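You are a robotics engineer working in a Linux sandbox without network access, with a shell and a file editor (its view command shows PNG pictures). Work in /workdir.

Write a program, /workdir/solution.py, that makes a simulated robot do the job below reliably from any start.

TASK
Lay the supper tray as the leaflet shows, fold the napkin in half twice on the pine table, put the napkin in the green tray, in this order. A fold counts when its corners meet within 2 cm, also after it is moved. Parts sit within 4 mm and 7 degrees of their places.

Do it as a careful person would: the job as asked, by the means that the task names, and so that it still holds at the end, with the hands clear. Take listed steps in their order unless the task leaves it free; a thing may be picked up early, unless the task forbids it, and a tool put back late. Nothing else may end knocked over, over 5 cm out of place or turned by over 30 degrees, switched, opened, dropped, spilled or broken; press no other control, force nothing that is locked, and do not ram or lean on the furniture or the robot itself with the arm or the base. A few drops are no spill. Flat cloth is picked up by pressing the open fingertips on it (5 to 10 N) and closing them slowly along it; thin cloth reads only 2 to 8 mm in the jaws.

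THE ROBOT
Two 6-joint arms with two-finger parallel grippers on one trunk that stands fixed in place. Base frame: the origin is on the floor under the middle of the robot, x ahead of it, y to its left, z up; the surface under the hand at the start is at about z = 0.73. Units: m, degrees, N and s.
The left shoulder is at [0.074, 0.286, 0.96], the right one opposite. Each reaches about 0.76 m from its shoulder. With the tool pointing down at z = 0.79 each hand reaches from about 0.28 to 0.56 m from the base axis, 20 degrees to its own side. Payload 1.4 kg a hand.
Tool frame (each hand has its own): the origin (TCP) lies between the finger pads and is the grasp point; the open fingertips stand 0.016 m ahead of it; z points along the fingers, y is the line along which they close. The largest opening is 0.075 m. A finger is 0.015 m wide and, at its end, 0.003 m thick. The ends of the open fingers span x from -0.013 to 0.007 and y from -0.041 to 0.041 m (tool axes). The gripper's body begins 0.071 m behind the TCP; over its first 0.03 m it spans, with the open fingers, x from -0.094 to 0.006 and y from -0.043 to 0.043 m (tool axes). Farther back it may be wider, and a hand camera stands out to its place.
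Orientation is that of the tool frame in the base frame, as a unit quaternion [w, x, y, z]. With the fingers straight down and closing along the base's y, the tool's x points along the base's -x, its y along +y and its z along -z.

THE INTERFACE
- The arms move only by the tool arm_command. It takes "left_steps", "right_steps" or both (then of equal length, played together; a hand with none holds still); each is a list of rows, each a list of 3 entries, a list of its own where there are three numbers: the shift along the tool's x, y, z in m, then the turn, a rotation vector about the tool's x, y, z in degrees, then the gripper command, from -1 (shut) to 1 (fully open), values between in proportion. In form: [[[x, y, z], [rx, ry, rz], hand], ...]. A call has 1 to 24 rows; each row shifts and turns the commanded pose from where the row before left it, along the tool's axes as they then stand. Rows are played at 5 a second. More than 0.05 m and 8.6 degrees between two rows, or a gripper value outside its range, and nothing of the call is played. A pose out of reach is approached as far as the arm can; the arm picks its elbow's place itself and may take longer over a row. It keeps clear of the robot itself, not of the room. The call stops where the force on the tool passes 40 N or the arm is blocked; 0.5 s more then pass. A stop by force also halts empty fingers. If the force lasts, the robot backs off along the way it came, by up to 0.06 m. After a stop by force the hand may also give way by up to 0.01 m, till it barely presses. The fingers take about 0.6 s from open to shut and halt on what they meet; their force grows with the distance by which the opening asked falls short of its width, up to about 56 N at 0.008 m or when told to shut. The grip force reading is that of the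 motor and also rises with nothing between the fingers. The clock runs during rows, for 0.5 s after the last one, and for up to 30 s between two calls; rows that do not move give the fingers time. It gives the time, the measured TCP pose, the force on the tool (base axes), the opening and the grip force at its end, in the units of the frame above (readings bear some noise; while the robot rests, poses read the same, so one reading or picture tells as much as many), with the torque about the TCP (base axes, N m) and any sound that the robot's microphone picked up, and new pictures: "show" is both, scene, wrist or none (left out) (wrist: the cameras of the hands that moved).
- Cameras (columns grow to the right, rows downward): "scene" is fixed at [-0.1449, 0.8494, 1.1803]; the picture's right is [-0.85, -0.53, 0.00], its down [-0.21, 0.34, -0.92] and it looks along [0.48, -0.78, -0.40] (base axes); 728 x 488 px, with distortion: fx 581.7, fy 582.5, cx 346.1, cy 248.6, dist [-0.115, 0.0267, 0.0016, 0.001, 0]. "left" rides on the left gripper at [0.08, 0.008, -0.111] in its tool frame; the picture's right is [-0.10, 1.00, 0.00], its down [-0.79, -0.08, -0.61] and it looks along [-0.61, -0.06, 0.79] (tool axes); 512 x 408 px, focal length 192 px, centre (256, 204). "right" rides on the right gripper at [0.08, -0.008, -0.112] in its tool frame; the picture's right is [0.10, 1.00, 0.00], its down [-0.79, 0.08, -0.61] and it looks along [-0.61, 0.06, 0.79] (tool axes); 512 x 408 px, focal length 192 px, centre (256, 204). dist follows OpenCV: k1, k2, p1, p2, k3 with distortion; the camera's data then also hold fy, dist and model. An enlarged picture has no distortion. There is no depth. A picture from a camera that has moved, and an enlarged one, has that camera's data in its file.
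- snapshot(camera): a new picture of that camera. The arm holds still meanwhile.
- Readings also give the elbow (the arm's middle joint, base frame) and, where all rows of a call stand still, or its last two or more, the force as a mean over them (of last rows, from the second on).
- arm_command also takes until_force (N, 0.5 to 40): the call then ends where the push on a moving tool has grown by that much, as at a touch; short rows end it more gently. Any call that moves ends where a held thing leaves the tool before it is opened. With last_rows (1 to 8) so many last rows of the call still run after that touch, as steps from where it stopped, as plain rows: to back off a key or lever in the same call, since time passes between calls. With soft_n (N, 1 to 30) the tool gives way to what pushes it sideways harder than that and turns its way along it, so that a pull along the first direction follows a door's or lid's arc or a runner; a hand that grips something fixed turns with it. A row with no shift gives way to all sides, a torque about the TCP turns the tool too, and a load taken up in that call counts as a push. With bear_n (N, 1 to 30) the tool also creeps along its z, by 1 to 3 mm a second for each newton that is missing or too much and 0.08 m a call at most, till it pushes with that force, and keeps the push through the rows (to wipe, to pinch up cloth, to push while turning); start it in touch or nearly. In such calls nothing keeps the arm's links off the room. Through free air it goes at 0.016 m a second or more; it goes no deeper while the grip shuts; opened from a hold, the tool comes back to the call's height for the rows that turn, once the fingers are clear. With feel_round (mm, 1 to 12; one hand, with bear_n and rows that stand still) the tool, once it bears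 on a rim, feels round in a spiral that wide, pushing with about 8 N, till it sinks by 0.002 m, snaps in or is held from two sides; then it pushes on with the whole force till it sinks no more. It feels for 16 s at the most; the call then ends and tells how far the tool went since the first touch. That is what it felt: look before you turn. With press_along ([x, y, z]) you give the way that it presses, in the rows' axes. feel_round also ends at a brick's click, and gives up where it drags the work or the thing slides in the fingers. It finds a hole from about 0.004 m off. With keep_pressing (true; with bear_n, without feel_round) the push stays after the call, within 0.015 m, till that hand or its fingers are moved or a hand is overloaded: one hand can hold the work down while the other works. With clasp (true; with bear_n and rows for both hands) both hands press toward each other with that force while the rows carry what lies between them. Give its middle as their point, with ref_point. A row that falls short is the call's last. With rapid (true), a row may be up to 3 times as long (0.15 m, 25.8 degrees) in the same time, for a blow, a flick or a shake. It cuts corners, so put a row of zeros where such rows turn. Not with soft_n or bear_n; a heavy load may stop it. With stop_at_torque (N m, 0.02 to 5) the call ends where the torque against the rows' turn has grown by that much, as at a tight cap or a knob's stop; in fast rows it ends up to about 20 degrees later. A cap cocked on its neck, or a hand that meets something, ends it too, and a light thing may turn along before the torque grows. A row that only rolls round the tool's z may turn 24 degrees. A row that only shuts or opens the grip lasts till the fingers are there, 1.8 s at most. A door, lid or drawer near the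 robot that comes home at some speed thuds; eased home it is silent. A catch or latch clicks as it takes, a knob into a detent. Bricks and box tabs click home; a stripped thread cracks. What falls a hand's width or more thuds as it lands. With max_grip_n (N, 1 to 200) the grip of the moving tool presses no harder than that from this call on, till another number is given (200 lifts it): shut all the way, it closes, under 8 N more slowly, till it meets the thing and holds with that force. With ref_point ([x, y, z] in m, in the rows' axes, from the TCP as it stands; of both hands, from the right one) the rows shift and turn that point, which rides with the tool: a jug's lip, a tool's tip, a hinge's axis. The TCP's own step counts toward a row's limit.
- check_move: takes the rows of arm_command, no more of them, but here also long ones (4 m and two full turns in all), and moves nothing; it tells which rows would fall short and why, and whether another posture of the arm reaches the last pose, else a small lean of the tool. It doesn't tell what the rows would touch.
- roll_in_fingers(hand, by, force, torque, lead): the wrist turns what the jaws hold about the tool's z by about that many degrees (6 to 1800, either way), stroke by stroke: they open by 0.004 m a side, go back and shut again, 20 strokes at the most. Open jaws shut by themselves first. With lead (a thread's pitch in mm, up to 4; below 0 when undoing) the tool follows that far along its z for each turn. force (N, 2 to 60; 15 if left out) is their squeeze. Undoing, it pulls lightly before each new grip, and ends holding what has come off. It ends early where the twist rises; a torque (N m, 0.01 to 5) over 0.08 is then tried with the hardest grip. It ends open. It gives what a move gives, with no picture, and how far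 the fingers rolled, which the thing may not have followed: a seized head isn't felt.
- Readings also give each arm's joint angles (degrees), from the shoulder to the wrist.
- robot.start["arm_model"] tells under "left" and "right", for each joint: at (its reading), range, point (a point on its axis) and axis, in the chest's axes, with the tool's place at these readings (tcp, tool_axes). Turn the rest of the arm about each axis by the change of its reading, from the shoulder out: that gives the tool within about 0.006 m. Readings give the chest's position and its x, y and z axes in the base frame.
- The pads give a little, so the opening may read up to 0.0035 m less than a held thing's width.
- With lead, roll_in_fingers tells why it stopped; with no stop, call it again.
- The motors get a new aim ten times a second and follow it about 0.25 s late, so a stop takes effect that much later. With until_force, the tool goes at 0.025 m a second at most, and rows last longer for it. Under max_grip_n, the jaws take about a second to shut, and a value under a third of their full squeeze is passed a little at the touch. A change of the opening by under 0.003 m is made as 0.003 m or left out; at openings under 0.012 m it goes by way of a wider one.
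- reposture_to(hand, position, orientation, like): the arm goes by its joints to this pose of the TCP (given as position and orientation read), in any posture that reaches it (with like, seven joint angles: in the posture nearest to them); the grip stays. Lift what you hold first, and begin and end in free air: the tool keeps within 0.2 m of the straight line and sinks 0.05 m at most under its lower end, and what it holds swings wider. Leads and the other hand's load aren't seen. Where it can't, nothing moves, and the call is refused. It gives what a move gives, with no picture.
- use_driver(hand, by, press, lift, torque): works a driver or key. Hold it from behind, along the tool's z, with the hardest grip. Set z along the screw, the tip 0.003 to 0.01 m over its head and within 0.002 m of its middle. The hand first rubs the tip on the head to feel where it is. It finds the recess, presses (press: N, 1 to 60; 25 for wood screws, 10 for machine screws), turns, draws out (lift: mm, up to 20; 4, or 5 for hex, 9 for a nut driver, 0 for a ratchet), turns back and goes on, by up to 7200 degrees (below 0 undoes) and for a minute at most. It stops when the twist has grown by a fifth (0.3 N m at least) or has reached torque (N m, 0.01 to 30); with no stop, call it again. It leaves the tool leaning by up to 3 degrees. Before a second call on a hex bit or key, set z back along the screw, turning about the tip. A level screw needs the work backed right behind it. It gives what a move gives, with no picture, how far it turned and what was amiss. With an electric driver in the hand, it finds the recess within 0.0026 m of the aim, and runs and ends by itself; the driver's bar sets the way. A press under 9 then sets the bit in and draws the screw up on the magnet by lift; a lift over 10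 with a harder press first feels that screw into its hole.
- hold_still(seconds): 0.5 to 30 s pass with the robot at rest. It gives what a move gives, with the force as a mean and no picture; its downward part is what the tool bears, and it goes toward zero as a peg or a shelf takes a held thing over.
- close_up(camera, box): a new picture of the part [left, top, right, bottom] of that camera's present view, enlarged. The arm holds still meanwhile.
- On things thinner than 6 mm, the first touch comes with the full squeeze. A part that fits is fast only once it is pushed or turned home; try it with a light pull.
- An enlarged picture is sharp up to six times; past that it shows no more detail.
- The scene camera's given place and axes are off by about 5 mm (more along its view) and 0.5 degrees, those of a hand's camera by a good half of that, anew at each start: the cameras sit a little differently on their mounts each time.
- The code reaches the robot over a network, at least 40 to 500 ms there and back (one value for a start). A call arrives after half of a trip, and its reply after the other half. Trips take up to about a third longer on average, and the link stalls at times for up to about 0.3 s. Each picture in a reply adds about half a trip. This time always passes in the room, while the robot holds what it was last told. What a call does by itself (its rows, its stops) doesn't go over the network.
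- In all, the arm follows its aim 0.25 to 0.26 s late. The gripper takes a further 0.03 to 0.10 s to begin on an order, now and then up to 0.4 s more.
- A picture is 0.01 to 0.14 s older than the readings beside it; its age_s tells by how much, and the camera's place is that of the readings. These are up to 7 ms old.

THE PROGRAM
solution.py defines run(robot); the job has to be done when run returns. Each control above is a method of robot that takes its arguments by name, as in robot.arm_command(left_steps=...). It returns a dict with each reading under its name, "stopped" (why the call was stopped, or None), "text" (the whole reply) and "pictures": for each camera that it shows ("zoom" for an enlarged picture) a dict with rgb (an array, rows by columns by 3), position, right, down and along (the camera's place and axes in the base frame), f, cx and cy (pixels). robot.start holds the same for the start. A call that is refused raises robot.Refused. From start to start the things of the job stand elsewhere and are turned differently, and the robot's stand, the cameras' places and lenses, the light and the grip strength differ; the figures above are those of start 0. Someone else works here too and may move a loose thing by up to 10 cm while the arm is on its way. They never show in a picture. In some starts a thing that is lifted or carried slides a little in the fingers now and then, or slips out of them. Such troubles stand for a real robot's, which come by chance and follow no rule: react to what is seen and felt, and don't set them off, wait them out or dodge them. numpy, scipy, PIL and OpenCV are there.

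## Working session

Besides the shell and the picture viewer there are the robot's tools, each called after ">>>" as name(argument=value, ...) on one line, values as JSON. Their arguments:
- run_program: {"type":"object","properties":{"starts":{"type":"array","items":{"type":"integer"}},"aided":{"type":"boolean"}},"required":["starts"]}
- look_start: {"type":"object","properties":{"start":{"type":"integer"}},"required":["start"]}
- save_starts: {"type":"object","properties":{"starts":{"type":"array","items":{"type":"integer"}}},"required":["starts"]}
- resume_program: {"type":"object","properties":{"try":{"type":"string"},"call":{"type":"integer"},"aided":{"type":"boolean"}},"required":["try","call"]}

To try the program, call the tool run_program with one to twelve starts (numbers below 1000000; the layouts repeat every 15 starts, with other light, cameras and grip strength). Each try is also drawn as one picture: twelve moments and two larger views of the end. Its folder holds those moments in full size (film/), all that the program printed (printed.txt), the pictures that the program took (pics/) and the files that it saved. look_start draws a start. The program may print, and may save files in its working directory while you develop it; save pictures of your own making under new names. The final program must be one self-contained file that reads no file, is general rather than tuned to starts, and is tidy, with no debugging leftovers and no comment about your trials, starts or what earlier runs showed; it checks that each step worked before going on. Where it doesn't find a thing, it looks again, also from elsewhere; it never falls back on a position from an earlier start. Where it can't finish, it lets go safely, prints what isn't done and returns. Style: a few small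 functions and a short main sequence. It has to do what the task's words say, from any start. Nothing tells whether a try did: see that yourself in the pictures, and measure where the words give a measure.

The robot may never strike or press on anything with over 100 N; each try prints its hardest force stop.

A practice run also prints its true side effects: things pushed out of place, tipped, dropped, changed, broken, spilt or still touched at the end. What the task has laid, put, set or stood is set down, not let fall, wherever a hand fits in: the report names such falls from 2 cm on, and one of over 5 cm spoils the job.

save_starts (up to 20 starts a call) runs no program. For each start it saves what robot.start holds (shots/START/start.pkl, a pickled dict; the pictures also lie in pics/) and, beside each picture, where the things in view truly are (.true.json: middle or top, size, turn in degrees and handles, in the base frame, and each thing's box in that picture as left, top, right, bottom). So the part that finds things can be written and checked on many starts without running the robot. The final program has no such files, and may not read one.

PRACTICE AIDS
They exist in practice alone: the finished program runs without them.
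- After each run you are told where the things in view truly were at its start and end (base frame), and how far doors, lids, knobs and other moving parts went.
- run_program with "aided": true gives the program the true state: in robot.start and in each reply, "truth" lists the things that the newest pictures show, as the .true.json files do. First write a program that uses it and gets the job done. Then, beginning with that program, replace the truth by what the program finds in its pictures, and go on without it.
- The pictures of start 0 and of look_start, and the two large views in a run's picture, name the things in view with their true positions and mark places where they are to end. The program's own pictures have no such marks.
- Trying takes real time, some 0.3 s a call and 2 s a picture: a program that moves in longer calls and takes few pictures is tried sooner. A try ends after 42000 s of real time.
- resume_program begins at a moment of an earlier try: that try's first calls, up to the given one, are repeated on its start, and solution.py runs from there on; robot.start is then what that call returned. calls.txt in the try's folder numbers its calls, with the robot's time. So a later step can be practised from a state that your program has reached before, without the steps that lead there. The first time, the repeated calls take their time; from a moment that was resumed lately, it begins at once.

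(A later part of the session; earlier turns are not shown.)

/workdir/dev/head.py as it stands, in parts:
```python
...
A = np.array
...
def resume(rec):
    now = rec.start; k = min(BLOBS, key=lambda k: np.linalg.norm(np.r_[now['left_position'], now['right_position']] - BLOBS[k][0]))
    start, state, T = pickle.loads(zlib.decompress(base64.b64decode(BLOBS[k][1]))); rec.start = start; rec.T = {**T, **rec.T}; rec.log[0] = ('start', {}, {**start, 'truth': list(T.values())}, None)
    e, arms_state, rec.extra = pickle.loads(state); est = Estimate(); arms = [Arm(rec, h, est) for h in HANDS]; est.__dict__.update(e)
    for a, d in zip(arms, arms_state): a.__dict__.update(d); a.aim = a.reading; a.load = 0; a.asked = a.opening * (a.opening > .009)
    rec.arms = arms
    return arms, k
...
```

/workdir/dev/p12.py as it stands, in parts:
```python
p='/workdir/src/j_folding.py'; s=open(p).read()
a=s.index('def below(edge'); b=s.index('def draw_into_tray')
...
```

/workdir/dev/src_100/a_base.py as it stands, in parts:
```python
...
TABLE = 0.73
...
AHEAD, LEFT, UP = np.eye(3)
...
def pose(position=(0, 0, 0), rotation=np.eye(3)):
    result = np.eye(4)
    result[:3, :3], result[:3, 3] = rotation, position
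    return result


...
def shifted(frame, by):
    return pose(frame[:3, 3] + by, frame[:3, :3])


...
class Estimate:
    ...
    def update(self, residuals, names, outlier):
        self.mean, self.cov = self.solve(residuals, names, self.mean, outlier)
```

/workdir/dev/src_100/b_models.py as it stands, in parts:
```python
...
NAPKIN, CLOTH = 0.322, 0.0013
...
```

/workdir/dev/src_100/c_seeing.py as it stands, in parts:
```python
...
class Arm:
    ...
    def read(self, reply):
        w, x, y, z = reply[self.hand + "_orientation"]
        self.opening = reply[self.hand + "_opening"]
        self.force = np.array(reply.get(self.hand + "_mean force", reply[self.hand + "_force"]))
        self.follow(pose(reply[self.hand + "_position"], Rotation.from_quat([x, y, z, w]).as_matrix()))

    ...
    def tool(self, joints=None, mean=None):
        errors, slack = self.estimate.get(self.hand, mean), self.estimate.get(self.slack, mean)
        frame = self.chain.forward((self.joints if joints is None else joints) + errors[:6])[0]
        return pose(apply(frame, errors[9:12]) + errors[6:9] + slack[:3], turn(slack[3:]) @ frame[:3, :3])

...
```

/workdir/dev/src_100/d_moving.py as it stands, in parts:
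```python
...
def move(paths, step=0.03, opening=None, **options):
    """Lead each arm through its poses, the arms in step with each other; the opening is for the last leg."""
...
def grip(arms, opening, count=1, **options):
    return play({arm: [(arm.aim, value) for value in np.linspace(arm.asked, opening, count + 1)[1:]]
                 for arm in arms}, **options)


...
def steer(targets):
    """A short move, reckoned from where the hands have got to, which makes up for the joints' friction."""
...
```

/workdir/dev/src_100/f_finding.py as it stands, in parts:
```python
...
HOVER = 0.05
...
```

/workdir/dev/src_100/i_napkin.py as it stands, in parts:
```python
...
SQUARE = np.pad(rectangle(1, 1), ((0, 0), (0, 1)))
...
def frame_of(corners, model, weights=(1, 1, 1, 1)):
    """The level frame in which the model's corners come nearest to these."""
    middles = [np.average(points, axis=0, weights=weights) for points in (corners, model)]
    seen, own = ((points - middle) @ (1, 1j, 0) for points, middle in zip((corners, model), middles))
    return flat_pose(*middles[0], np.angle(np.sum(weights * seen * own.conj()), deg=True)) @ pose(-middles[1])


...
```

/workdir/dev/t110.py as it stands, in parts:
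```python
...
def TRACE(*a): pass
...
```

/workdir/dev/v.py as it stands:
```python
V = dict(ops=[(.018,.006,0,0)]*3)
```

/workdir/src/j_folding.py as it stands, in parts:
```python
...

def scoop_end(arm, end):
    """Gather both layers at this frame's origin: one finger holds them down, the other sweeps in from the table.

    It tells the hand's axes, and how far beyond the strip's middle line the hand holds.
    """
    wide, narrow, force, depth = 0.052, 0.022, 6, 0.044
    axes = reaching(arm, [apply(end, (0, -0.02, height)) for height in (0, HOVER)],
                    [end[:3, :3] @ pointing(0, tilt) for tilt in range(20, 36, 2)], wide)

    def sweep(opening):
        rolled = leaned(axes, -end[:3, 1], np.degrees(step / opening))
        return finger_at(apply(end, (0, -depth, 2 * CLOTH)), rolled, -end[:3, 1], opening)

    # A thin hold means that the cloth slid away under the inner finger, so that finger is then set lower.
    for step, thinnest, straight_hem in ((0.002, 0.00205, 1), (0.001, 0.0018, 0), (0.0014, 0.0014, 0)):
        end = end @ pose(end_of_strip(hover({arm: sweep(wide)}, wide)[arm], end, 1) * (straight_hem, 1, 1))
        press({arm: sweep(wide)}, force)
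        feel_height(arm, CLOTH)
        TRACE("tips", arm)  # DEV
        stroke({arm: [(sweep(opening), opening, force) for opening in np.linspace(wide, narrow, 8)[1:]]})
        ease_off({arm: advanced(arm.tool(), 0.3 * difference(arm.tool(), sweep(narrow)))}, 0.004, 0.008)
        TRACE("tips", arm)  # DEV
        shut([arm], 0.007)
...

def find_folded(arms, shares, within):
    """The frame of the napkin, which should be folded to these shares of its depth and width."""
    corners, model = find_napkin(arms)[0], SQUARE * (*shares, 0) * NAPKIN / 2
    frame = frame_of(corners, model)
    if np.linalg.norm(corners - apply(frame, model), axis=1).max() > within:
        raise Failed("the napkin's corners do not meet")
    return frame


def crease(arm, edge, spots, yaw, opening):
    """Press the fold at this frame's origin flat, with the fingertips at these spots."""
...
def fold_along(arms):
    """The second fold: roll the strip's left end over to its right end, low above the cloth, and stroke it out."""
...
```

```bash
cd /workdir/dev; cat > e44.py <<'E'
S = {397: ([[626, 30], [468, 8], [517, -317], [673, -300]], (-4, 1)), 383: ([[550, 33], [397, 36], [392, -291], [545, -298]], (-4, -1))}
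def main(r):
    import inspect
    arms, k = resume(r); left, right = arms; right.asked = 0.0
    corners = np.c_[A(S[k][0]) / 1e3, [TABLE] * 4]
    strip = frame_of(corners, SQUARE * (0.48, 1, 0) * NAPKIN / 2)
    G = globals(); text = SCOOP.replace('(0.002, 0.00205, 1), ', '').replace('def scoop_end', 'def scoop_rest'); exec(text, G)
    def scoop(arm, end):
        end = end @ pose((*(A(S[k][1]) / 1e3), 0))
        if V['back'][k]: steer({arm: shifted(arm.tool(), -V['back'][k] * end[:3, 1])})
        TRACE('tips', arm); TRACE('napkin', 'pushed')
        grip([arm], 0.022, 2); move({arm: [shifted(arm.tool(), HOVER * UP)]}, step=0.012)
        return scoop_rest(arm, end)
    old = G['find_folded'], G['crease']
    G.update(find_folded=lambda *a: strip, crease=lambda *a: None, scoop_end=scoop)
    fold_along(arms)
    G.update(find_folded=old[0], crease=old[1])
    edge = find_folded(arms, (0.48, 0.51), 0.05) @ pose(NAPKIN / 4 * LEFT)
    TRACE('napkin', 'FOLD2')
    crease(right, edge, [(x, -0.02) for x in (0.04, -0.04, 0)], 0, 0.014)
    TRACE('napkin', 'creased')
E
python3 - <<'E'
s=open('/workdir/src/j_folding.py').read(); t=s[s.index('def scoop_end'):s.index('def find_folded')]
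open('/workdir/dev/e44.py','a').write('SCOOP = %r\n'%t)
E
./x.sh e44.py "dict(back={397:.010,383:.014})" 100_397:250 099_383:252
```

```text
2058 lines
```

>>> resume_program(try="100_start397", call=250, aided=true)

```text
start 397: the program ran to its end; ended at 355 s after 43 calls; force stops 0; side effects: none; picture: runs/101_start397/film.png
truly, at the start (base frame, m): rice bowl middle [0.62, -0.2, 0.757], turned -170.0 degrees; relish dish middle [0.544, -0.357, 0.743], turned 109.0 degrees; tea cup middle [0.695, -0.385, 0.759], turned 22.0 degrees; long chopstick middle [0.29, 0.008, 0.747], turned 87.0 degrees; long chopstick middle [0.328, 0.005, 0.747], turned 87.0 degrees; napkin middle [0.507, 0.036, 0.731], its own corners [[0.673, -0.132, 0.731], [0.672, 0.191, 0.731], [0.351, 0.195, 0.735], [0.35, -0.124, 0.731]], 100% lying open; pine table top [0.648, -0.01, 0.73], turned 90.0 degrees; basket top [0.482, 0.301, 0.735], turned -89.0 degrees; chopstick stand middle [0.309, 0.006, 0.736], turned -93.0 degrees; supper tray middle [0.383, -0.285, 0.742], turned -90.0 degrees; green tray middle [0.482, 0.301, 0.745], turned -89.0 degrees
truly, at the end (base frame, m): rice bowl middle [0.406, -0.207, 0.762], turned -168.0 degrees; relish dish middle [0.413, -0.301, 0.748], turned 109.0 degrees; tea cup middle [0.412, -0.377, 0.764], turned 7.0 degrees; long chopstick middle [0.322, -0.286, 0.753], turned 90.0 degrees; long chopstick middle [0.334, -0.284, 0.753], turned 90.0 degrees; napkin middle [0.578, -0.202, 0.734], its own corners [[0.671, -0.257, 0.732], [0.663, -0.28, 0.731], [0.667, -0.254, 0.734], [0.658, -0.267, 0.731]], 27% lying open; pine table top [0.648, -0.01, 0.73], turned 90.0 degrees; basket top [0.482, 0.301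, 0.735], turned -89.0 degrees; supper tray middle [0.383, -0.285, 0.742], turned -90.0 degrees; chopstick stand middle [0.309, 0.006, 0.736], turned -93.0 degrees; supper tray leaflet middle [0.9, -0.092, 0.863], turned -88.0 degrees; green tray middle [0.482, 0.301, 0.745], turned -89.0 degrees
```

>>> resume_program(try="099_start383", call=252, aided=true)

```text
start 383: the program ran to its end; ended at 404 s after 43 calls; force stops 0; side effects: none; picture: runs/102_start383/film.png
truly, at the start (base frame, m): rice bowl middle [0.533, -0.195, 0.757], turned -135.0 degrees; relish dish middle [0.445, -0.322, 0.743], turned 145.0 degrees; tea cup middle [0.55, -0.338, 0.759], turned -26.0 degrees; long chopstick middle [0.235, 0.055, 0.747], turned 88.0 degrees; long chopstick middle [0.273, 0.053, 0.747], turned 88.0 degrees; napkin middle [0.487, 0.024, 0.731], its own corners [[0.653, -0.145, 0.731], [0.654, 0.178, 0.731], [0.331, 0.186, 0.731], [0.33, -0.137, 0.731]], 100% lying open; pine table top [0.548, -0.01, 0.73], turned 90.0 degrees; basket top [0.354, 0.319, 0.735], turned -100.0 degrees; supper tray middle [0.283, -0.285, 0.742], turned -90.0 degrees; chopstick stand middle [0.254, 0.054, 0.736], turned -92.0 degrees; green tray middle [0.354, 0.319, 0.745], turned -100.0 degrees
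truly, at the end (base frame, m): rice bowl middle [0.306, -0.206, 0.762], turned -135.0 degrees; relish dish middle [0.312, -0.302, 0.748], turned 145.0 degrees; tea cup middle [0.313, -0.38, 0.764], turned -25.0 degrees; long chopstick middle [0.222, -0.285, 0.753], turned 90.0 degrees; long chopstick middle [0.232, -0.286, 0.753], turned 90.0 degrees; napkin middle [0.478, -0.191, 0.734], its own corners [[0.565, -0.244, 0.731], [0.556, -0.285, 0.731], [0.571, -0.247, 0.732], [0.536, -0.271, 0.731]], 29% lying open; pine table top [0.548, -0.01, 0.73], turned 90.0 degrees; basket top [0.354, 0.319, 0.735], turned -100.0 degrees; supper tray middle [0.283, -0.285, 0.742], turned -90.0 degrees; supper tray leaflet middle [0.761, -0.09, 0.863], turned -81.0 degrees; chopstick stand middle [0.254, 0.054, 0.736], turned -92.0 degrees; green tray middle [0.354, 0.319, 0.745], turned -100.0 degrees
```

```bash
cd /workdir/dev; for r in 101 102; do python3 nap.py $r | cut -c1-130; done
```

```text
== 397 layout 7
  #0 FOLD1    c2-c1 [  8   2 -13] c3-c0 [-7  1 -1] top 0.745
  #1 pressed  c0 [ 673 -285  732] c1[-64 315  13] c2[-56 317   0] c3[-7  1 -1] max 321 top 0.745
  #3 pushed   c0 [ 673 -285  732] c1[-66 310  17] c2[-54 315  -1] c3[-7  1 -1] max 319 top 0.749
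      NOTE end -5 4
      HELD [2.2] [11.2]
  #15 scooped  c2-c1 [10  2 -2] c3-c0 [-13 -11   0] top 0.76
      NOTE end 0 32
  #19 down     c0 [ 674 -265  731] c1[-30  65  11] c2[-27  70   8] c3[-14  -9   0] max 80 top 0.783
      NOTE ends [ -5. 155.]
  #22 wings    c0 [ 674 -265  731] c1[-10 -21   7] c2[-8  8 20] c3[-14  -9   0] max 31 top 0.77
  #30 FOLD2    c0 [ 673 -266  732] c1[ -9 -21  -1] c2[-4  4  1] c3[-14  -9  -1] max 25 top 0.769
      NOTE ends [-162.    2.]
  #43 creased  c0 [ 671 -257  732] c1[ -8 -23  -1] c2[-4  3  2] c3[-13 -10  -1] max 26 top 0.763
== 383 layout 8
  #0 FOLD1    c2-c1 [ 5 -2 -9] c3-c0 [-29 -31   0] top 0.76
  #1 pressed  c0 [ 566 -239  731] c1[-43 289  10] c2[-38 287   1] c3[-29 -31   0] max 320 top 0.76
  #3 pushed   c0 [ 565 -245  731] c1[-43 287  11] c2[-38 286   1] c3[-29 -30   0] max 317 top 0.759
      NOTE end -8 4
      HELD [2.3] [8.5]
  #16 scooped  c2-c1 [15 -4  0] c3-c0 [-29 -28   0] top 0.763
      NOTE end 9 21
  #19 down     c0 [ 565 -247  731] c1[-34  57  19] c2[-23  53  20] c3[-28 -27   0] max 86 top 0.779
      NOTE ends [-18. 158.]
  #22 wings    c0 [ 565 -246  731] c1[ -8 -41   4] c2[ -3 -11   8] c3[-28 -28   0] max 41 top 0.765
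  #30 FOLD2    c0 [ 565 -247  731] c1[ -8 -40   0] c2[ -3 -11   4] c3[-29 -27   0] max 40 top 0.765
      NOTE ends [-164.    6.]
  #43 creased  c0 [ 565 -244  731] c1[ -9 -41   0] c2[ 6 -3  1] c3[-29 -27   0] max 42 top 0.762
```

```bash
cd /workdir; python3 dev/build.py final; awk 'length>120' solution.py | wc -l; grep -c "TRACE\|DEV" solution.py; python3 -m pyflakes solution.py 2>&1 | head; cp solution.py dev/final_103.py
```

```text
1879 lines
0
0
python3.13: No module named pyflakes
```

>>> run_program(starts=[407,408,409,410,411,412,413,414,415,416,417,418], aided=false)

```text
start 407: the program ran to its end; ended at 459 s after 289 calls; force stops 0; side effects: none; picture: runs/103_start407/film.png
truly, at the start (base frame, m): rice bowl middle [0.527, -0.211, 0.757], turned 98.0 degrees; relish dish middle [0.48, -0.416, 0.743], turned 88.0 degrees; tea cup middle [0.563, -0.382, 0.759], turned 96.0 degrees; long chopstick middle [0.27, -0.046, 0.747], turned 100.0 degrees; long chopstick middle [0.308, -0.04, 0.747], turned 100.0 degrees; napkin middle [0.457, 0.002, 0.736], its own corners [[0.628, -0.159, 0.731], [0.611, 0.164, 0.732], [0.297, 0.149, 0.75], [0.314, -0.163, 0.755]], 98% lying open; pine table top [0.598, -0.06, 0.73], turned 90.0 degrees; basket top [0.368, 0.228, 0.735], turned -87.0 degrees; chopstick stand middle [0.289, -0.043, 0.736], turned -80.0 degrees; supper tray middle [0.333, -0.335, 0.742], turned -90.0 degrees; green tray middle [0.368, 0.228, 0.745], turned -87.0 degrees
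truly, at the end (base frame, m): rice bowl middle [0.354, -0.257, 0.762], turned 98.0 degrees; relish dish middle [0.363, -0.353, 0.748], turned 89.0 degrees; tea cup middle [0.363, -0.43, 0.764], turned 96.0 degrees; long chopstick middle [0.27, -0.335, 0.753], turned 90.0 degrees; long chopstick middle [0.281, -0.334, 0.753], turned 90.0 degrees; napkin middle [0.366, 0.235, 0.739], its own corners [[0.455, 0.167, 0.737], [0.449, 0.165, 0.738], [0.447, 0.172, 0.739], [0.45, 0.169, 0.736]], 26% lying open; pine table top [0.598, -0.06, 0.73], turned 90.0 degrees; basket top [0.368, 0.228, 0.735], turned -87.0 degrees; green tray middle [0.368, 0.228, 0.745], turned -87.0 degrees; chopstick stand middle [0.289, -0.043, 0.736], turned -80.0 degrees; supper tray middle [0.333, -0.335, 0.742], turned -90.0 degrees

start 408: the program ran to its end; ended at 399 s after 304 calls; force stops 0; side effects: none; picture: runs/103_start408/film.png
truly, at the start (base frame, m): rice bowl middle [0.502, -0.192, 0.757], turned 67.0 degrees; relish dish middle [0.44, -0.312, 0.743], turned 60.0 degrees; tea cup middle [0.56, -0.415, 0.759], turned -74.0 degrees; long chopstick middle [0.233, 0.084, 0.747], turned 101.0 degrees; long chopstick middle [0.271, 0.092, 0.747], turned 101.0 degrees; napkin middle [0.417, 0.042, 0.732], its own corners [[0.544, -0.157, 0.731], [0.61, 0.159, 0.731], [0.3, 0.223, 0.751], [0.233, -0.076, 0.731]], 100% lying open; pine table top [0.548, -0.01, 0.73], turned 90.0 degrees; basket top [0.363, 0.327, 0.735], turned -92.0 degrees; chopstick stand middle [0.252, 0.088, 0.736], turned -79.0 degrees; supper tray middle [0.283, -0.285, 0.742], turned -90.0 degrees; green tray middle [0.363, 0.327, 0.745], turned -92.0 degrees
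truly, at the end (base frame, m): rice bowl middle [0.306, -0.206, 0.762], turned 68.0 degrees; relish dish middle [0.312, -0.304, 0.748], turned 61.0 degrees; tea cup middle [0.312, -0.379, 0.764], turned -71.0 degrees; long chopstick middle [0.219, -0.284, 0.753], turned 90.0 degrees; long chopstick middle [0.231, -0.284, 0.753], turned 90.0 degrees; napkin middle [0.363, 0.336, 0.738], its own corners [[0.447, 0.257, 0.736], [0.44, 0.258, 0.738], [0.432, 0.265, 0.739], [0.441, 0.266, 0.736]], 27% lying open; pine table top [0.548, -0.01, 0.73], turned 90.0 degrees; basket top [0.363, 0.327, 0.735], turned -92.0 degrees; chopstick stand middle [0.252, 0.088, 0.736], turned -79.0 degrees; supper tray middle [0.283, -0.285, 0.742], turned -90.0 degrees; green tray middle [0.363, 0.327, 0.745], turned -92.0 degrees

start 409: the program ran to its end; ended at 555 s after 381 calls; force stops 0; side effects: none; picture: runs/103_start409/film.png
truly, at the start (base frame, m): rice bowl middle [0.593, -0.245, 0.757], turned -170.0 degrees; relish dish middle [0.555, -0.375, 0.743], turned 107.0 degrees; tea cup middle [0.656, -0.368, 0.759], turned 129.0 degrees; long chopstick middle [0.318, -0.061, 0.747], turned 112.0 degrees; long chopstick middle [0.354, -0.047, 0.747], turned 112.0 degrees; napkin middle [0.572, -0.002, 0.731], its own corners [[0.726, -0.18, 0.731], [0.748, 0.142, 0.731], [0.426, 0.169, 0.735], [0.405, -0.153, 0.731]], 100% lying open; pine table top [0.648, -0.06, 0.73], turned 90.0 degrees; basket top [0.424, 0.273, 0.735], turned -80.0 degrees; supper tray middle [0.383, -0.335, 0.742], turned -90.0 degrees; chopstick stand middle [0.336, -0.054, 0.736], turned -68.0 degrees; green tray middle [0.424, 0.273, 0.745], turned -80.0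 degrees
truly, at the end (base frame, m): rice bowl middle [0.404, -0.258, 0.762], turned -168.0 degrees; relish dish middle [0.413, -0.352, 0.748], turned 108.0 degrees; tea cup middle [0.412, -0.428, 0.764], turned 120.0 degrees; long chopstick middle [0.321, -0.337, 0.753], turned 90.0 degrees; long chopstick middle [0.332, -0.335, 0.753], turned 90.0 degrees; napkin middle [0.425, 0.251, 0.739], its own corners [[0.532, 0.201, 0.736], [0.511, 0.194, 0.738], [0.502, 0.202, 0.739], [0.521, 0.207, 0.736]], 28% lying open; pine table top [0.648, -0.06, 0.73], turned 90.0 degrees; basket top [0.432, 0.235, 0.735], turned -78.0 degrees; green tray middle [0.432, 0.235, 0.745], turned -78.0 degrees; supper tray middle [0.383, -0.335, 0.742], turned -90.0 degrees; chopstick stand middle [0.336, -0.054, 0.736], turned -68.0 degrees

start 410: the program ran to its end; ended at 542 s after 343 calls; force stops 0; side effects: none; picture: runs/103_start410/film.png
truly, at the start (base frame, m): rice bowl middle [0.551, -0.182, 0.757], turned -3.0 degrees; relish dish middle [0.693, -0.255, 0.743], turned -23.0 degrees; tea cup middle [0.689, -0.398, 0.759], turned 164.0 degrees; long chopstick middle [0.317, 0.026, 0.747], turned 75.0 degrees; long chopstick middle [0.354, 0.016, 0.747], turned 75.0 degrees; napkin middle [0.565, 0.021, 0.73], its own corners [[0.734, -0.143, 0.731], [0.727, 0.179, 0.731], [0.404, 0.177, 0.731], [0.412, -0.144, 0.731]], 100% lying open; pine table top [0.648, -0.01, 0.73], turned 90.0 degrees; basket top [0.406, 0.296, 0.735], turned -75.0 degrees; supper tray middle [0.383, -0.285, 0.742], turned -90.0 degrees; chopstick stand middle [0.335, 0.021, 0.736], turned -105.0 degrees; green tray middle [0.406, 0.296, 0.745], turned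 -75.0 degrees
truly, at the end (base frame, m): rice bowl middle [0.404, -0.206, 0.762], turned 0.0 degrees; relish dish middle [0.414, -0.302, 0.748], turned -9.0 degrees; tea cup middle [0.413, -0.378, 0.764], turned 142.0 degrees; long chopstick middle [0.32, -0.286, 0.753], turned 90.0 degrees; long chopstick middle [0.332, -0.285, 0.753], turned 90.0 degrees; napkin middle [0.403, 0.293, 0.739], its own corners [[0.503, 0.241, 0.737], [0.501, 0.244, 0.738], [0.493, 0.249, 0.739], [0.498, 0.245, 0.736]], 27% lying open; pine table top [0.648, -0.01, 0.73], turned 90.0 degrees; basket top [0.406, 0.296, 0.735], turned -75.0 degrees; chopstick stand middle [0.335, 0.021, 0.736], turned -105.0 degrees; green tray middle [0.406, 0.296, 0.745], turned -75.0 degrees; supper tray middle [0.383, -0.285, 0.742], turned -90.0 degrees

start 411: the program ran to its end; ended at 553 s after 321 calls; force stops 0; side effects: none; picture: runs/103_start411/film.png
truly, at the start (base frame, m): rice bowl middle [0.517, -0.218, 0.757], turned -164.0 degrees; relish dish middle [0.717, -0.376, 0.743], turned 162.0 degrees; tea cup middle [0.495, -0.363, 0.759], turned 15.0 degrees; long chopstick middle [0.286, -0.032, 0.747], turned 96.0 degrees; long chopstick middle [0.324, -0.028, 0.747], turned 96.0 degrees; napkin middle [0.481, -0.026, 0.74], its own corners [[0.608, -0.142, 0.731], [0.602, 0.091, 0.731], [0.378, 0.108, 0.731], [0.386, -0.133, 0.731]], 55% lying open; pine table top [0.598, -0.06, 0.73], turned 90.0 degrees; basket top [0.439, 0.25, 0.735], turned -102.0 degrees; supper tray middle [0.333, -0.335, 0.742], turned -90.0 degrees; chopstick stand middle [0.305, -0.03, 0.736], turned -84.0 degrees; green tray middle [0.439, 0.25, 0.745], turned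 -102.0 degrees
truly, at the end (base frame, m): rice bowl middle [0.354, -0.257, 0.762], turned -160.0 degrees; relish dish middle [0.362, -0.351, 0.748], turned -153.0 degrees; tea cup middle [0.363, -0.43, 0.764], turned 15.0 degrees; long chopstick middle [0.273, -0.335, 0.753], turned 90.0 degrees; long chopstick middle [0.282, -0.335, 0.753], turned 90.0 degrees; napkin middle [0.417, 0.264, 0.739], its own corners [[0.476, 0.171, 0.737], [0.486, 0.175, 0.737], [0.491, 0.188, 0.738], [0.476, 0.181, 0.736]], 27% lying open; pine table top [0.598, -0.06, 0.73], turned 90.0 degrees; basket top [0.429, 0.257, 0.735], turned -106.0 degrees; chopstick stand middle [0.305, -0.03, 0.736], turned -84.0 degrees; supper tray middle [0.333, -0.335, 0.742], turned -90.0 degrees; green tray middle [0.429, 0.257, 0.745], turned -106.0 degrees
Trying the first fold again: the napkin is rucked

start 412: the program ran to its end; ended at 471 s after 290 calls; force stops 0; side effects: none; picture: runs/103_start412/film.png
truly, at the start (base frame, m): rice bowl middle [0.62, -0.2, 0.757], turned -170.0 degrees; relish dish middle [0.544, -0.357, 0.743], turned 109.0 degrees; tea cup middle [0.695, -0.385, 0.759], turned 22.0 degrees; long chopstick middle [0.29, 0.008, 0.747], turned 87.0 degrees; long chopstick middle [0.328, 0.005, 0.747], turned 87.0 degrees; napkin middle [0.507, 0.036, 0.731], its own corners [[0.673, -0.132, 0.731], [0.672, 0.191, 0.731], [0.351, 0.195, 0.735], [0.35, -0.124, 0.731]], 100% lying open; pine table top [0.648, -0.01, 0.73], turned 90.0 degrees; basket top [0.482, 0.301, 0.735], turned -89.0 degrees; supper tray middle [0.383, -0.285, 0.742], turned -90.0 degrees; chopstick stand middle [0.309, 0.006, 0.736], turned -93.0 degrees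; green tray middle [0.482, 0.301, 0.745], turned -89.0 degrees
truly, at the end (base frame, m): rice bowl middle [0.405, -0.206, 0.762], turned -168.0 degrees; relish dish middle [0.413, -0.302, 0.748], turned 110.0 degrees; tea cup middle [0.413, -0.377, 0.764], turned 7.0 degrees; long chopstick middle [0.323, -0.285, 0.753], turned 90.0 degrees; long chopstick middle [0.334, -0.285, 0.753], turned 90.0 degrees; napkin middle [0.48, 0.312, 0.738], its own corners [[0.56, 0.23, 0.737], [0.556, 0.232, 0.738], [0.554, 0.242, 0.739], [0.553, 0.236, 0.736]], 27% lying open; pine table top [0.648, -0.01, 0.73], turned 90.0 degrees; basket top [0.482, 0.301, 0.735], turned -89.0 degrees; supper tray middle [0.383, -0.285, 0.742], turned -90.0 degrees; chopstick stand middle [0.309, 0.007, 0.736], turned -93.0 degrees; green tray middle [0.482, 0.301, 0.745], turned -89.0 degrees

start 413: the program ran to its end; ended at 393 s after 283 calls; force stops 0; side effects: none; picture: runs/103_start413/film.png
truly, at the start (base frame, m): rice bowl middle [0.533, -0.195, 0.757], turned -135.0 degrees; relish dish middle [0.445, -0.322, 0.743], turned 145.0 degrees; tea cup middle [0.55, -0.338, 0.759], turned -26.0 degrees; long chopstick middle [0.235, 0.055, 0.747], turned 88.0 degrees; long chopstick middle [0.273, 0.053, 0.747], turned 88.0 degrees; napkin middle [0.487, 0.024, 0.731], its own corners [[0.653, -0.145, 0.731], [0.654, 0.178, 0.731], [0.331, 0.186, 0.731], [0.33, -0.137, 0.731]], 100% lying open; pine table top [0.548, -0.01, 0.73], turned 90.0 degrees; basket top [0.354, 0.319, 0.735], turned -100.0 degrees; supper tray middle [0.283, -0.285, 0.742], turned -90.0 degrees; chopstick stand middle [0.254, 0.054, 0.736], turned -92.0 degrees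; green tray middle [0.354, 0.319, 0.745], turned -100.0 degrees
truly, at the end (base frame, m): rice bowl middle [0.306, -0.208, 0.762], turned -133.0 degrees; relish dish middle [0.313, -0.303, 0.748], turned 145.0 degrees; tea cup middle [0.313, -0.379, 0.764], turned -25.0 degrees; long chopstick middle [0.222, -0.286, 0.753], turned 90.0 degrees; long chopstick middle [0.231, -0.286, 0.753], turned 90.0 degrees; napkin middle [0.361, 0.33, 0.738], its own corners [[0.428, 0.237, 0.736], [0.419, 0.237, 0.738], [0.421, 0.248, 0.739], [0.429, 0.247, 0.736]], 28% lying open; pine table top [0.548, -0.01, 0.73], turned 90.0 degrees; basket top [0.354, 0.319, 0.735], turned -100.0 degrees; chopstick stand middle [0.254, 0.054, 0.736], turned -92.0 degrees; supper tray middle [0.283, -0.285, 0.742], turned -90.0 degrees; green tray middle [0.354, 0.319, 0.745], turned -100.0 degrees

start 414: the program ran to its end; ended at 454 s after 297 calls; force stops 0; side effects: none; picture: runs/103_start414/film.png
truly, at the start (base frame, m): rice bowl middle [0.616, -0.17, 0.757], turned 131.0 degrees; relish dish middle [0.693, -0.307, 0.743], turned 80.0 degrees; tea cup middle [0.561, -0.358, 0.759], turned -165.0 degrees; long chopstick middle [0.319, 0.01, 0.747], turned 93.0 degrees; long chopstick middle [0.357, 0.012, 0.747], turned 93.0 degrees; napkin middle [0.54, 0.046, 0.732], its own corners [[0.688, -0.137, 0.731], [0.719, 0.184, 0.731], [0.404, 0.191, 0.768], [0.368, -0.093, 0.734]], 100% lying open; pine table top [0.648, -0.01, 0.73], turned 90.0 degrees; basket top [0.452, 0.296, 0.735], turned -90.0 degrees; chopstick stand middle [0.338, 0.011, 0.736], turned -87.0 degrees; supper tray middle [0.383, -0.285, 0.742], turned -90.0 degrees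; green tray middle [0.452, 0.296, 0.745], turned -90.0 degrees
truly, at the end (base frame, m): rice bowl middle [0.405, -0.207, 0.762], turned 135.0 degrees; relish dish middle [0.413, -0.303, 0.748], turned 171.0 degrees; tea cup middle [0.413, -0.38, 0.764], turned -165.0 degrees; long chopstick middle [0.321, -0.285, 0.753], turned 90.0 degrees; long chopstick middle [0.332, -0.286, 0.753], turned 90.0 degrees; napkin middle [0.442, 0.294, 0.739], its own corners [[0.524, 0.216, 0.737], [0.519, 0.22, 0.738], [0.519, 0.227, 0.739], [0.518, 0.219, 0.736]], 26% lying open; pine table top [0.648, -0.01, 0.73], turned 90.0 degrees; basket top [0.452, 0.296, 0.735], turned -90.0 degrees; chopstick stand middle [0.338, 0.011, 0.736], turned -87.0 degrees; supper tray middle [0.383, -0.285, 0.742], turned -90.0 degrees; green tray middle [0.452, 0.296, 0.745], turned -90.0 degrees

start 415: the program ran to its end; ended at 488 s after 298 calls; force stops 0; side effects: none; picture: runs/103_start415/film.png
truly, at the start (base frame, m): rice bowl middle [0.601, -0.277, 0.757], turned 127.0 degrees; relish dish middle [0.547, -0.458, 0.743], turned 118.0 degrees; tea cup middle [0.65, -0.457, 0.759], turned 7.0 degrees; long chopstick middle [0.338, -0.084, 0.747], turned 94.0 degrees; long chopstick middle [0.376, -0.081, 0.747], turned 94.0 degrees; napkin middle [0.521, -0.045, 0.735], its own corners [[0.669, -0.227, 0.731], [0.698, 0.095, 0.731], [0.385, 0.123, 0.751], [0.356, -0.188, 0.741]], 100% lying open; pine table top [0.648, -0.11, 0.73], turned 90.0 degrees; basket top [0.413, 0.197, 0.735], turned -92.0 degrees; supper tray middle [0.383, -0.385, 0.742], turned -90.0 degrees; chopstick stand middle [0.357, -0.082, 0.736], turned -86.0 degrees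; green tray middle [0.413, 0.197, 0.745], turned -92.0 degrees
truly, at the end (base frame, m): rice bowl middle [0.406, -0.308, 0.762], turned 132.0 degrees; relish dish middle [0.413, -0.401, 0.748], turned 104.0 degrees; tea cup middle [0.414, -0.48, 0.764], turned 7.0 degrees; long chopstick middle [0.322, -0.386, 0.753], turned 90.0 degrees; long chopstick middle [0.333, -0.385, 0.753], turned 90.0 degrees; napkin middle [0.404, 0.202, 0.738], its own corners [[0.481, 0.119, 0.737], [0.478, 0.12, 0.738], [0.475, 0.132, 0.739], [0.479, 0.126, 0.736]], 27% lying open; pine table top [0.648, -0.11, 0.73], turned 90.0 degrees; basket top [0.413, 0.197, 0.735], turned -92.0 degrees; chopstick stand middle [0.357, -0.082, 0.736], turned -86.0 degrees; green tray middle [0.413, 0.197, 0.745], turned -92.0 degrees; supper tray middle [0.383, -0.385, 0.742], turned -90.0 degrees

start 416: the program ran to its end; ended at 373 s after 310 calls; force stops 0; side effects: none; picture: runs/103_start416/film.png
truly, at the start (base frame, m): rice bowl middle [0.57, -0.18, 0.757], turned -69.0 degrees; relish dish middle [0.514, -0.416, 0.743], turned 4.0 degrees; tea cup middle [0.516, -0.33, 0.759], turned -162.0 degrees; long chopstick middle [0.223, 0.01, 0.747], turned 101.0 degrees; long chopstick middle [0.26, 0.017, 0.747], turned 101.0 degrees; napkin middle [0.452, 0.048, 0.73], its own corners [[0.608, -0.129, 0.731], [0.627, 0.193, 0.731], [0.305, 0.218, 0.731], [0.286, -0.104, 0.731]], 100% lying open; pine table top [0.548, -0.01, 0.73], turned 90.0 degrees; basket top [0.296, 0.334, 0.735], turned -92.0 degrees; chopstick stand middle [0.242, 0.013, 0.736], turned -79.0 degrees; supper tray middle [0.283, -0.285, 0.742], turned -90.0 degrees; green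 tray middle [0.296, 0.334, 0.745], turned -92.0 degrees
truly, at the end (base frame, m): rice bowl middle [0.305, -0.206, 0.762], turned -68.0 degrees; relish dish middle [0.311, -0.303, 0.748], turned -56.0 degrees; tea cup middle [0.311, -0.379, 0.764], turned -161.0 degrees; long chopstick middle [0.221, -0.283, 0.753], turned 90.0 degrees; long chopstick middle [0.232, -0.283, 0.753], turned 90.0 degrees; napkin middle [0.29, 0.334, 0.739], its own corners [[0.367, 0.252, 0.736], [0.363, 0.255, 0.737], [0.368, 0.264, 0.738], [0.365, 0.261, 0.736]], 27% lying open; pine table top [0.548, -0.01, 0.73], turned 90.0 degrees; basket top [0.296, 0.334, 0.735], turned -92.0 degrees; chopstick stand middle [0.242, 0.013, 0.736], turned -79.0 degrees; green tray middle [0.296, 0.334, 0.745], turned -92.0 degrees; supper tray middle [0.283, -0.285, 0.742], turned -90.0 degrees
Trying the tea cup again: the tea cup is no longer there

start 417: the program ran to its end; ended at 610 s after 336 calls; force stops 0; side effects: none; picture: runs/103_start417/film.png
truly, at the start (base frame, m): rice bowl middle [0.494, -0.279, 0.757], turned 98.0 degrees; relish dish middle [0.625, -0.34, 0.743], turned -23.0 degrees; tea cup middle [0.429, -0.463, 0.759], turned -127.0 degrees; long chopstick middle [0.204, -0.093, 0.747], turned 101.0 degrees; long chopstick middle [0.241, -0.086, 0.747], turned 101.0 degrees; napkin middle [0.46, -0.045, 0.733], its own corners [[0.608, -0.227, 0.731], [0.638, 0.094, 0.731], [0.33, 0.125, 0.761], [0.288, -0.188, 0.731]], 100% lying open; pine table top [0.548, -0.11, 0.73], turned 90.0 degrees; basket top [0.413, 0.203, 0.735], turned -70.0 degrees; chopstick stand middle [0.222, -0.09, 0.736], turned -79.0 degrees; supper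 tray middle [0.283, -0.385, 0.742], turned -90.0 degrees; green tray middle [0.413, 0.203, 0.745], turned -70.0 degrees
truly, at the end (base frame, m): rice bowl middle [0.306, -0.307, 0.762], turned 89.0 degrees; relish dish middle [0.313, -0.403, 0.748], turned -51.0 degrees; tea cup middle [0.313, -0.477, 0.764], turned -127.0 degrees; long chopstick middle [0.223, -0.385, 0.753], turned 90.0 degrees; long chopstick middle [0.231, -0.386, 0.753], turned 90.0 degrees; napkin middle [0.408, 0.205, 0.738], its own corners [[0.506, 0.153, 0.737], [0.507, 0.16, 0.737], [0.502, 0.163, 0.739], [0.502, 0.155, 0.736]], 27% lying open; pine table top [0.548, -0.11, 0.73], turned 90.0 degrees; basket top [0.413, 0.203, 0.735], turned -70.0 degrees; chopstick stand middle [0.222, -0.09, 0.736], turned -79.0 degrees; supper tray middle [0.283, -0.385, 0.742], turned -90.0 degrees; green tray middle [0.413, 0.203, 0.745], turned -70.0 degrees
Trying the rice bowl again: a move was stopped: stopped in row 6 (right hand): the held thing left the tool; the commanded pose is now the measured one
Trying the relish dish again: the relish dish is no longer there

start 418: the program ran to its end; ended at 443 s after 341 calls; force stops 0; side effects: none; picture: runs/103_start418/film.png
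truly, at the start (base frame, m): rice bowl middle [0.527, -0.175, 0.757], turned 95.0 degrees; relish dish middle [0.569, -0.304, 0.743], turned 71.0 degrees; tea cup middle [0.519, -0.417, 0.759], turned -30.0 degrees; long chopstick middle [0.225, 0.083, 0.747], turned 114.0 degrees; long chopstick middle [0.26, 0.098, 0.747], turned 114.0 degrees; napkin middle [0.453, 0.034, 0.731], its own corners [[0.646, -0.102, 0.731], [0.589, 0.216, 0.731], [0.271, 0.164, 0.731], [0.328, -0.147, 0.741]], 100% lying open; pine table top [0.548, -0.01, 0.73], turned 90.0 degrees; basket top [0.353, 0.321, 0.735], turned -91.0 degrees; chopstick stand middle [0.242, 0.091, 0.736], turned -66.0 degrees; supper tray middle [0.283, -0.285, 0.742], turned -90.0 degrees; green tray middle [0.353, 0.321, 0.745], turned -91.0 degrees
truly, at the end (base frame, m): rice bowl middle [0.306, -0.207, 0.762], turned 96.0 degrees; relish dish middle [0.313, -0.303, 0.748], turned 86.0 degrees; tea cup middle [0.315, -0.379, 0.764], turned -30.0 degrees; long chopstick middle [0.222, -0.285, 0.753], turned 90.0 degrees; long chopstick middle [0.234, -0.283, 0.753], turned 90.0 degrees; napkin middle [0.354, 0.327, 0.738], its own corners [[0.435, 0.244, 0.736], [0.428, 0.246, 0.737], [0.424, 0.257, 0.739], [0.429, 0.254, 0.736]], 27% lying open; pine table top [0.548, -0.01, 0.73], turned 90.0 degrees; basket top [0.353, 0.321, 0.735], turned -91.0 degrees; chopstick stand middle [0.242, 0.091, 0.736], turned -66.0 degrees; supper tray middle [0.283, -0.285, 0.742], turned -90.0 degrees; green tray middle [0.353, 0.321, 0.745], turned -91.0 degrees
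```

```bash
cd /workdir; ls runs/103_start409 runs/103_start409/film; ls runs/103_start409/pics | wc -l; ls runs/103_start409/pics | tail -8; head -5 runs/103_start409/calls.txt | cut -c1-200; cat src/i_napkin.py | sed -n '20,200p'
```

```text
runs/103_start409:
calls.txt
film
film.png
pics
printed.txt
solution.py

runs/103_start409/film:
00_0s.png
01_31s.png
02_55s.png
03_85s.png
04_108s.png
05_145s.png
06_180s.png
07_226s.png
08_284s.png
09_369s.png
10_460s.png
11_555s.png
268
397_left.json
397_left.png
404_left.json
404_left.png
426_left.json
426_left.png
426_right.json
426_right.png
1 4.7 s arm_command
2 9.7 s arm_command
3 15.2 s arm_command
4 20.9 s arm_command
5 25.7 s arm_command
def expect_napkin(arms, near):
    arms[0].estimate.reset("napkin", near, [0.1] * 3)


def find_napkin(arms):
    """The napkin's corners, and which of them lie clear of other things."""
    estimate, masks, corners = arms[0].estimate, overview(arms), []
    near = flat_pose(*estimate.get("napkin")[:2])
    near = near @ flat_pose(0, 0, 0, (cv2.minAreaRect(np.float32(cloth_points(masks, near)))[2] + 45) % 90 - 45)
    points = np.pad(cloth_points(masks, near), ((0, 0), (0, 1)))
    for way in SQUARE:
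        around = points[np.linalg.norm(points - points[np.argmax(points @ way)], axis=1) < 0.025]
        corners.append(way * ((way * around).max(axis=0) + 0.0015))    # blur rounds the corner off
    corners = apply(near, corners)
    clear = box_gaps(estimate, corners + 0.01 * UP, ["green tray", "stand"]) > 0.003
    TRACE("corners", corners, clear)  # DEV
    return corners, clear


def frame_of(corners, model, weights=(1, 1, 1, 1)):
    """The level frame in which the model's corners come nearest to these."""
    middles = [np.average(points, axis=0, weights=weights) for points in (corners, model)]
    seen, own = ((points - middle) @ (1, 1j, 0) for points, middle in zip((corners, model), middles))
    return flat_pose(*middles[0], np.angle(np.sum(weights * seen * own.conj()), deg=True)) @ pose(-middles[1])


def free_place(estimate, half, gaps, wish, strain):
    """The frame near the wish where a rectangle keeps these gaps with least strain; how much it beats the wish."""
    def cost(middles, yaw):
        total = 0.002 * np.sum((middles - wish[:2, 3]) ** 2, axis=1) + strain(middles, yaw)
        for name in gaps.keys() & estimate.slots.keys():
            other = estimate.where(name)
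            axes = np.c_[flat_pose(0, 0, 0, yaw)[:2, :2], other[:2, :2]]
            apart = np.abs((middles - other[:2, 3]) @ axes) - np.abs(axes.T @ axes) @ np.r_[half, BOXES[name].half]
            total += np.maximum(gaps[name] - apart.max(axis=1), 0) ** 2 + 9 * np.minimum(apart.max(axis=1), 0) ** 2
        return np.sqrt(total.min()), *middles[total.argmin()], yaw

    nearby = GRID[np.abs(GRID - wish[:2, 3]).max(axis=2) < 0.15]
    least, x, y, yaw = min(cost(nearby, yaw) for yaw in range(-20, 26))
    return flat_pose(x, y, TABLE, yaw), cost(wish[None, :2, 3], yaw_of(wish[:3, 0]))[0] - least


def pull(ways):
    """Press each hand's fingertips on the cloth and draw it along one of that hand's ways, from begin to end."""
    starts, shifts, force = {}, {}, 5
    for arm, own in ways.items():
        choices = [([begin, end, begin + HOVER * UP, end + HOVER * UP],
                    pointing(yaw_of(end - arm.chain.points[0]) + arm.side * aside, tilt))
                   for begin, end in own for aside in (0, 30) for tilt in (15, 5, 25, 35, 45)]
        (begin, end, *_), axes = easiest(arm, choices, 0.014)
        # The soft joints trail by some millimetres.
        starts[arm], shifts[arm] = tips_at(begin + CLOTH * UP, axes), end - begin + 0.007 * unit(end - begin)
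    shares = np.linspace(0, 1, 3 + int(max(map(np.linalg.norm, shifts.values())) / 0.008))[1:]
    hover(starts, 0.014)
    press(starts, force)
    # Going ahead before going aside clears the tray's corner.
    stroke({arm: [(shifted(starts[arm], shift * share ** np.array([0.8, 1.5, 1])), arm.asked, force)
                  for share in shares] for arm, shift in shifts.items()})
    ease_off({arm: shifted(starts[arm], shift) for arm, shift in shifts.items()}, 0.008, 0.025, HOVER)


def stretch(arms, corners, place, pair):
    """Draw a left and a right corner of the napkin to where they belong when it lies flat in this place."""
    ways = {}
    for arm, i in zip(arms, pair):
        shift = apply(place, SQUARE[i] * NAPKIN / 2) - corners[i]
        spots = [corners[i] - place[:3, :3] @ (SQUARE[i] * (inset, 0.028, 0)) for inset in (0.028, 0.05, 0.075, 0.11)]
        ways[arm] = [(spot, spot + share * shift) for share in (1, 0.6) for spot in spots]
    pull(ways)


def slide(arms, frame, place):
    """Draw the flat napkin from one place to the other."""
    ahead = (place - frame)[0, 3] > -0.005
    pull({arm: [(apply(frame, (x, y, 0)), apply(place, (x, y, 0)))
                for x in ((0.06, 0.09, 0.03, 0) if ahead else (-0.04, 0)) for y in sides]
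          for arm, sides in zip(arms, ((0.09, 0.06), (-0.13,)))})


def free_corner(arm, corner):
    """Free a corner that is caught in the green tray's wall: pinch it short, and lever the fingers against the rim."""
    foot, wide, hardest, freed = pose(corner, arm.estimate.where("green tray")[:3, :3]), 0.052, 0.0, False

    def beside_wall(gap, opening, lean=-3):    # this lean puts the load on the finger that gathers
        return foot @ finger_at(np.array([0.014, -gap, CLOTH]), leaned(pointing(0, 10), -LEFT, lean), LEFT, opening)

    hover({arm: beside_wall(0.015, wide)}, wide)
    press({arm: beside_wall(0.015, wide)}, 7)
    stroke({arm: [(beside_wall(0.011, width), width, 7 if width > 0.01 else 2)
                  for width in [*np.linspace(wide, 0.016, 8)[1:], 0.008, 0, 0]]})
    TRACE("NOTE corner", arm.opening)  # DEV
    TRACE("tips", arm)  # DEV
    for torque in np.clip(np.arange(0, 3.6, 0.2), 0.7, 3):
        lean, gap = -np.degrees(np.arcsin(arm.tool()[:3, 2] @ foot[:3, 1])), (corner - tip(arm)) @ foot[:3, 1]
        if lean > 63 or not holding(arm):
            break
        levering = bearing(arm, beside_wall(gap, 0, lean + 3), 10, -torque * foot[:3, 0])
        reply = play({arm: [(levering, 0.0)] * 2}, rapid=True)
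        felt = reply[arm.hand + "_wrist_torque"] @ foot[:3, 0]
        hardest, freed = max(hardest, felt), felt < hardest - 0.35
        TRACE("NOTE lever", torque, round(lean, 1), arm.opening, round(gap * 1e3), round(felt, 2), round((tip(arm)[2] - TABLE) * 1e3), reply['left_force'], reply['stopped'])  # DEV
        if reply["stopped"] or freed:
            break
    arm.load = 0.0
    move({arm: [shifted(arm.tool(), (0, -0.022 if freed else -0.004, 0.008))]})
    grip([arm], 0.016)
    move({arm: [shifted(beside_wall(0.06, 0), HOVER * UP)]})
    TRACE("tips", arm)  # DEV
    TRACE("caught")  # DEV


def spread_napkin(arms, rucked=False):
    """Draw the napkin flat and clear of the other things; its frame."""
    def strain(middles, yaw):
        return (0.0009 * yaw) ** 2 + 0.4 * np.maximum(middles[:, 0] - 0.552, 0) ** 2

    estimate, model, corners, caught = arms[0].estimate, SQUARE * NAPKIN / 2, np.zeros((4, 3)), False
    gaps = {"green tray": 0.018, "tray": 0.002, "stand": 0.006, "leaflet": 0.012}
    for pulls in range(10):
        before, (corners, clear) = corners, find_napkin(arms)
        frame = frame_of(corners, model, clear + 0.05)
        place, gain = free_place(estimate, model[0, :2], gaps, frame, strain)
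        touching = box_gaps(estimate, corners, ["green tray"]) < 0.003
        stayed = touching & (np.linalg.norm(corners - before, axis=1) < 0.006)
        slack, *pair = max((clear[i] * clear[j] * (np.linalg.norm(model[i] - model[j])
                                                   - np.linalg.norm(corners[i] - corners[j])), i, j)
                           for i, j in itertools.product((0, 1), (2, 3)))
        # A corner that merely lies beside the wall lets the rest of the napkin come to its place.
        caught = stayed.any() and (caught or gain + slack > 0.017)
        TRACE("NOTE spread", np.round(difference(frame, place)[[0, 1, 5]] * [1e3, 1e3, 57.3]), "gain", round(gain * 1e3), "slack", round(slack * 1e3), pair, "caught" * int(caught))  # DEV
        if caught:
            free_corner(arms[0], corners[stayed][0])
        elif slack > 0.013 + 0.002 * pulls or (rucked and not pulls):
            stretch(arms, corners, place, pair)
        elif gain > 0.01 + 0.001 * pulls or (touching & ~stayed).any():
            slide(arms, frame, place)
        else:
            return frame
        if touching.any():    # a caught corner drags the tray along
            estimate.put("green tray", estimate.where("green tray"), ON_TABLE)
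    raise Failed("the napkin does not come to lie flat and free")
```

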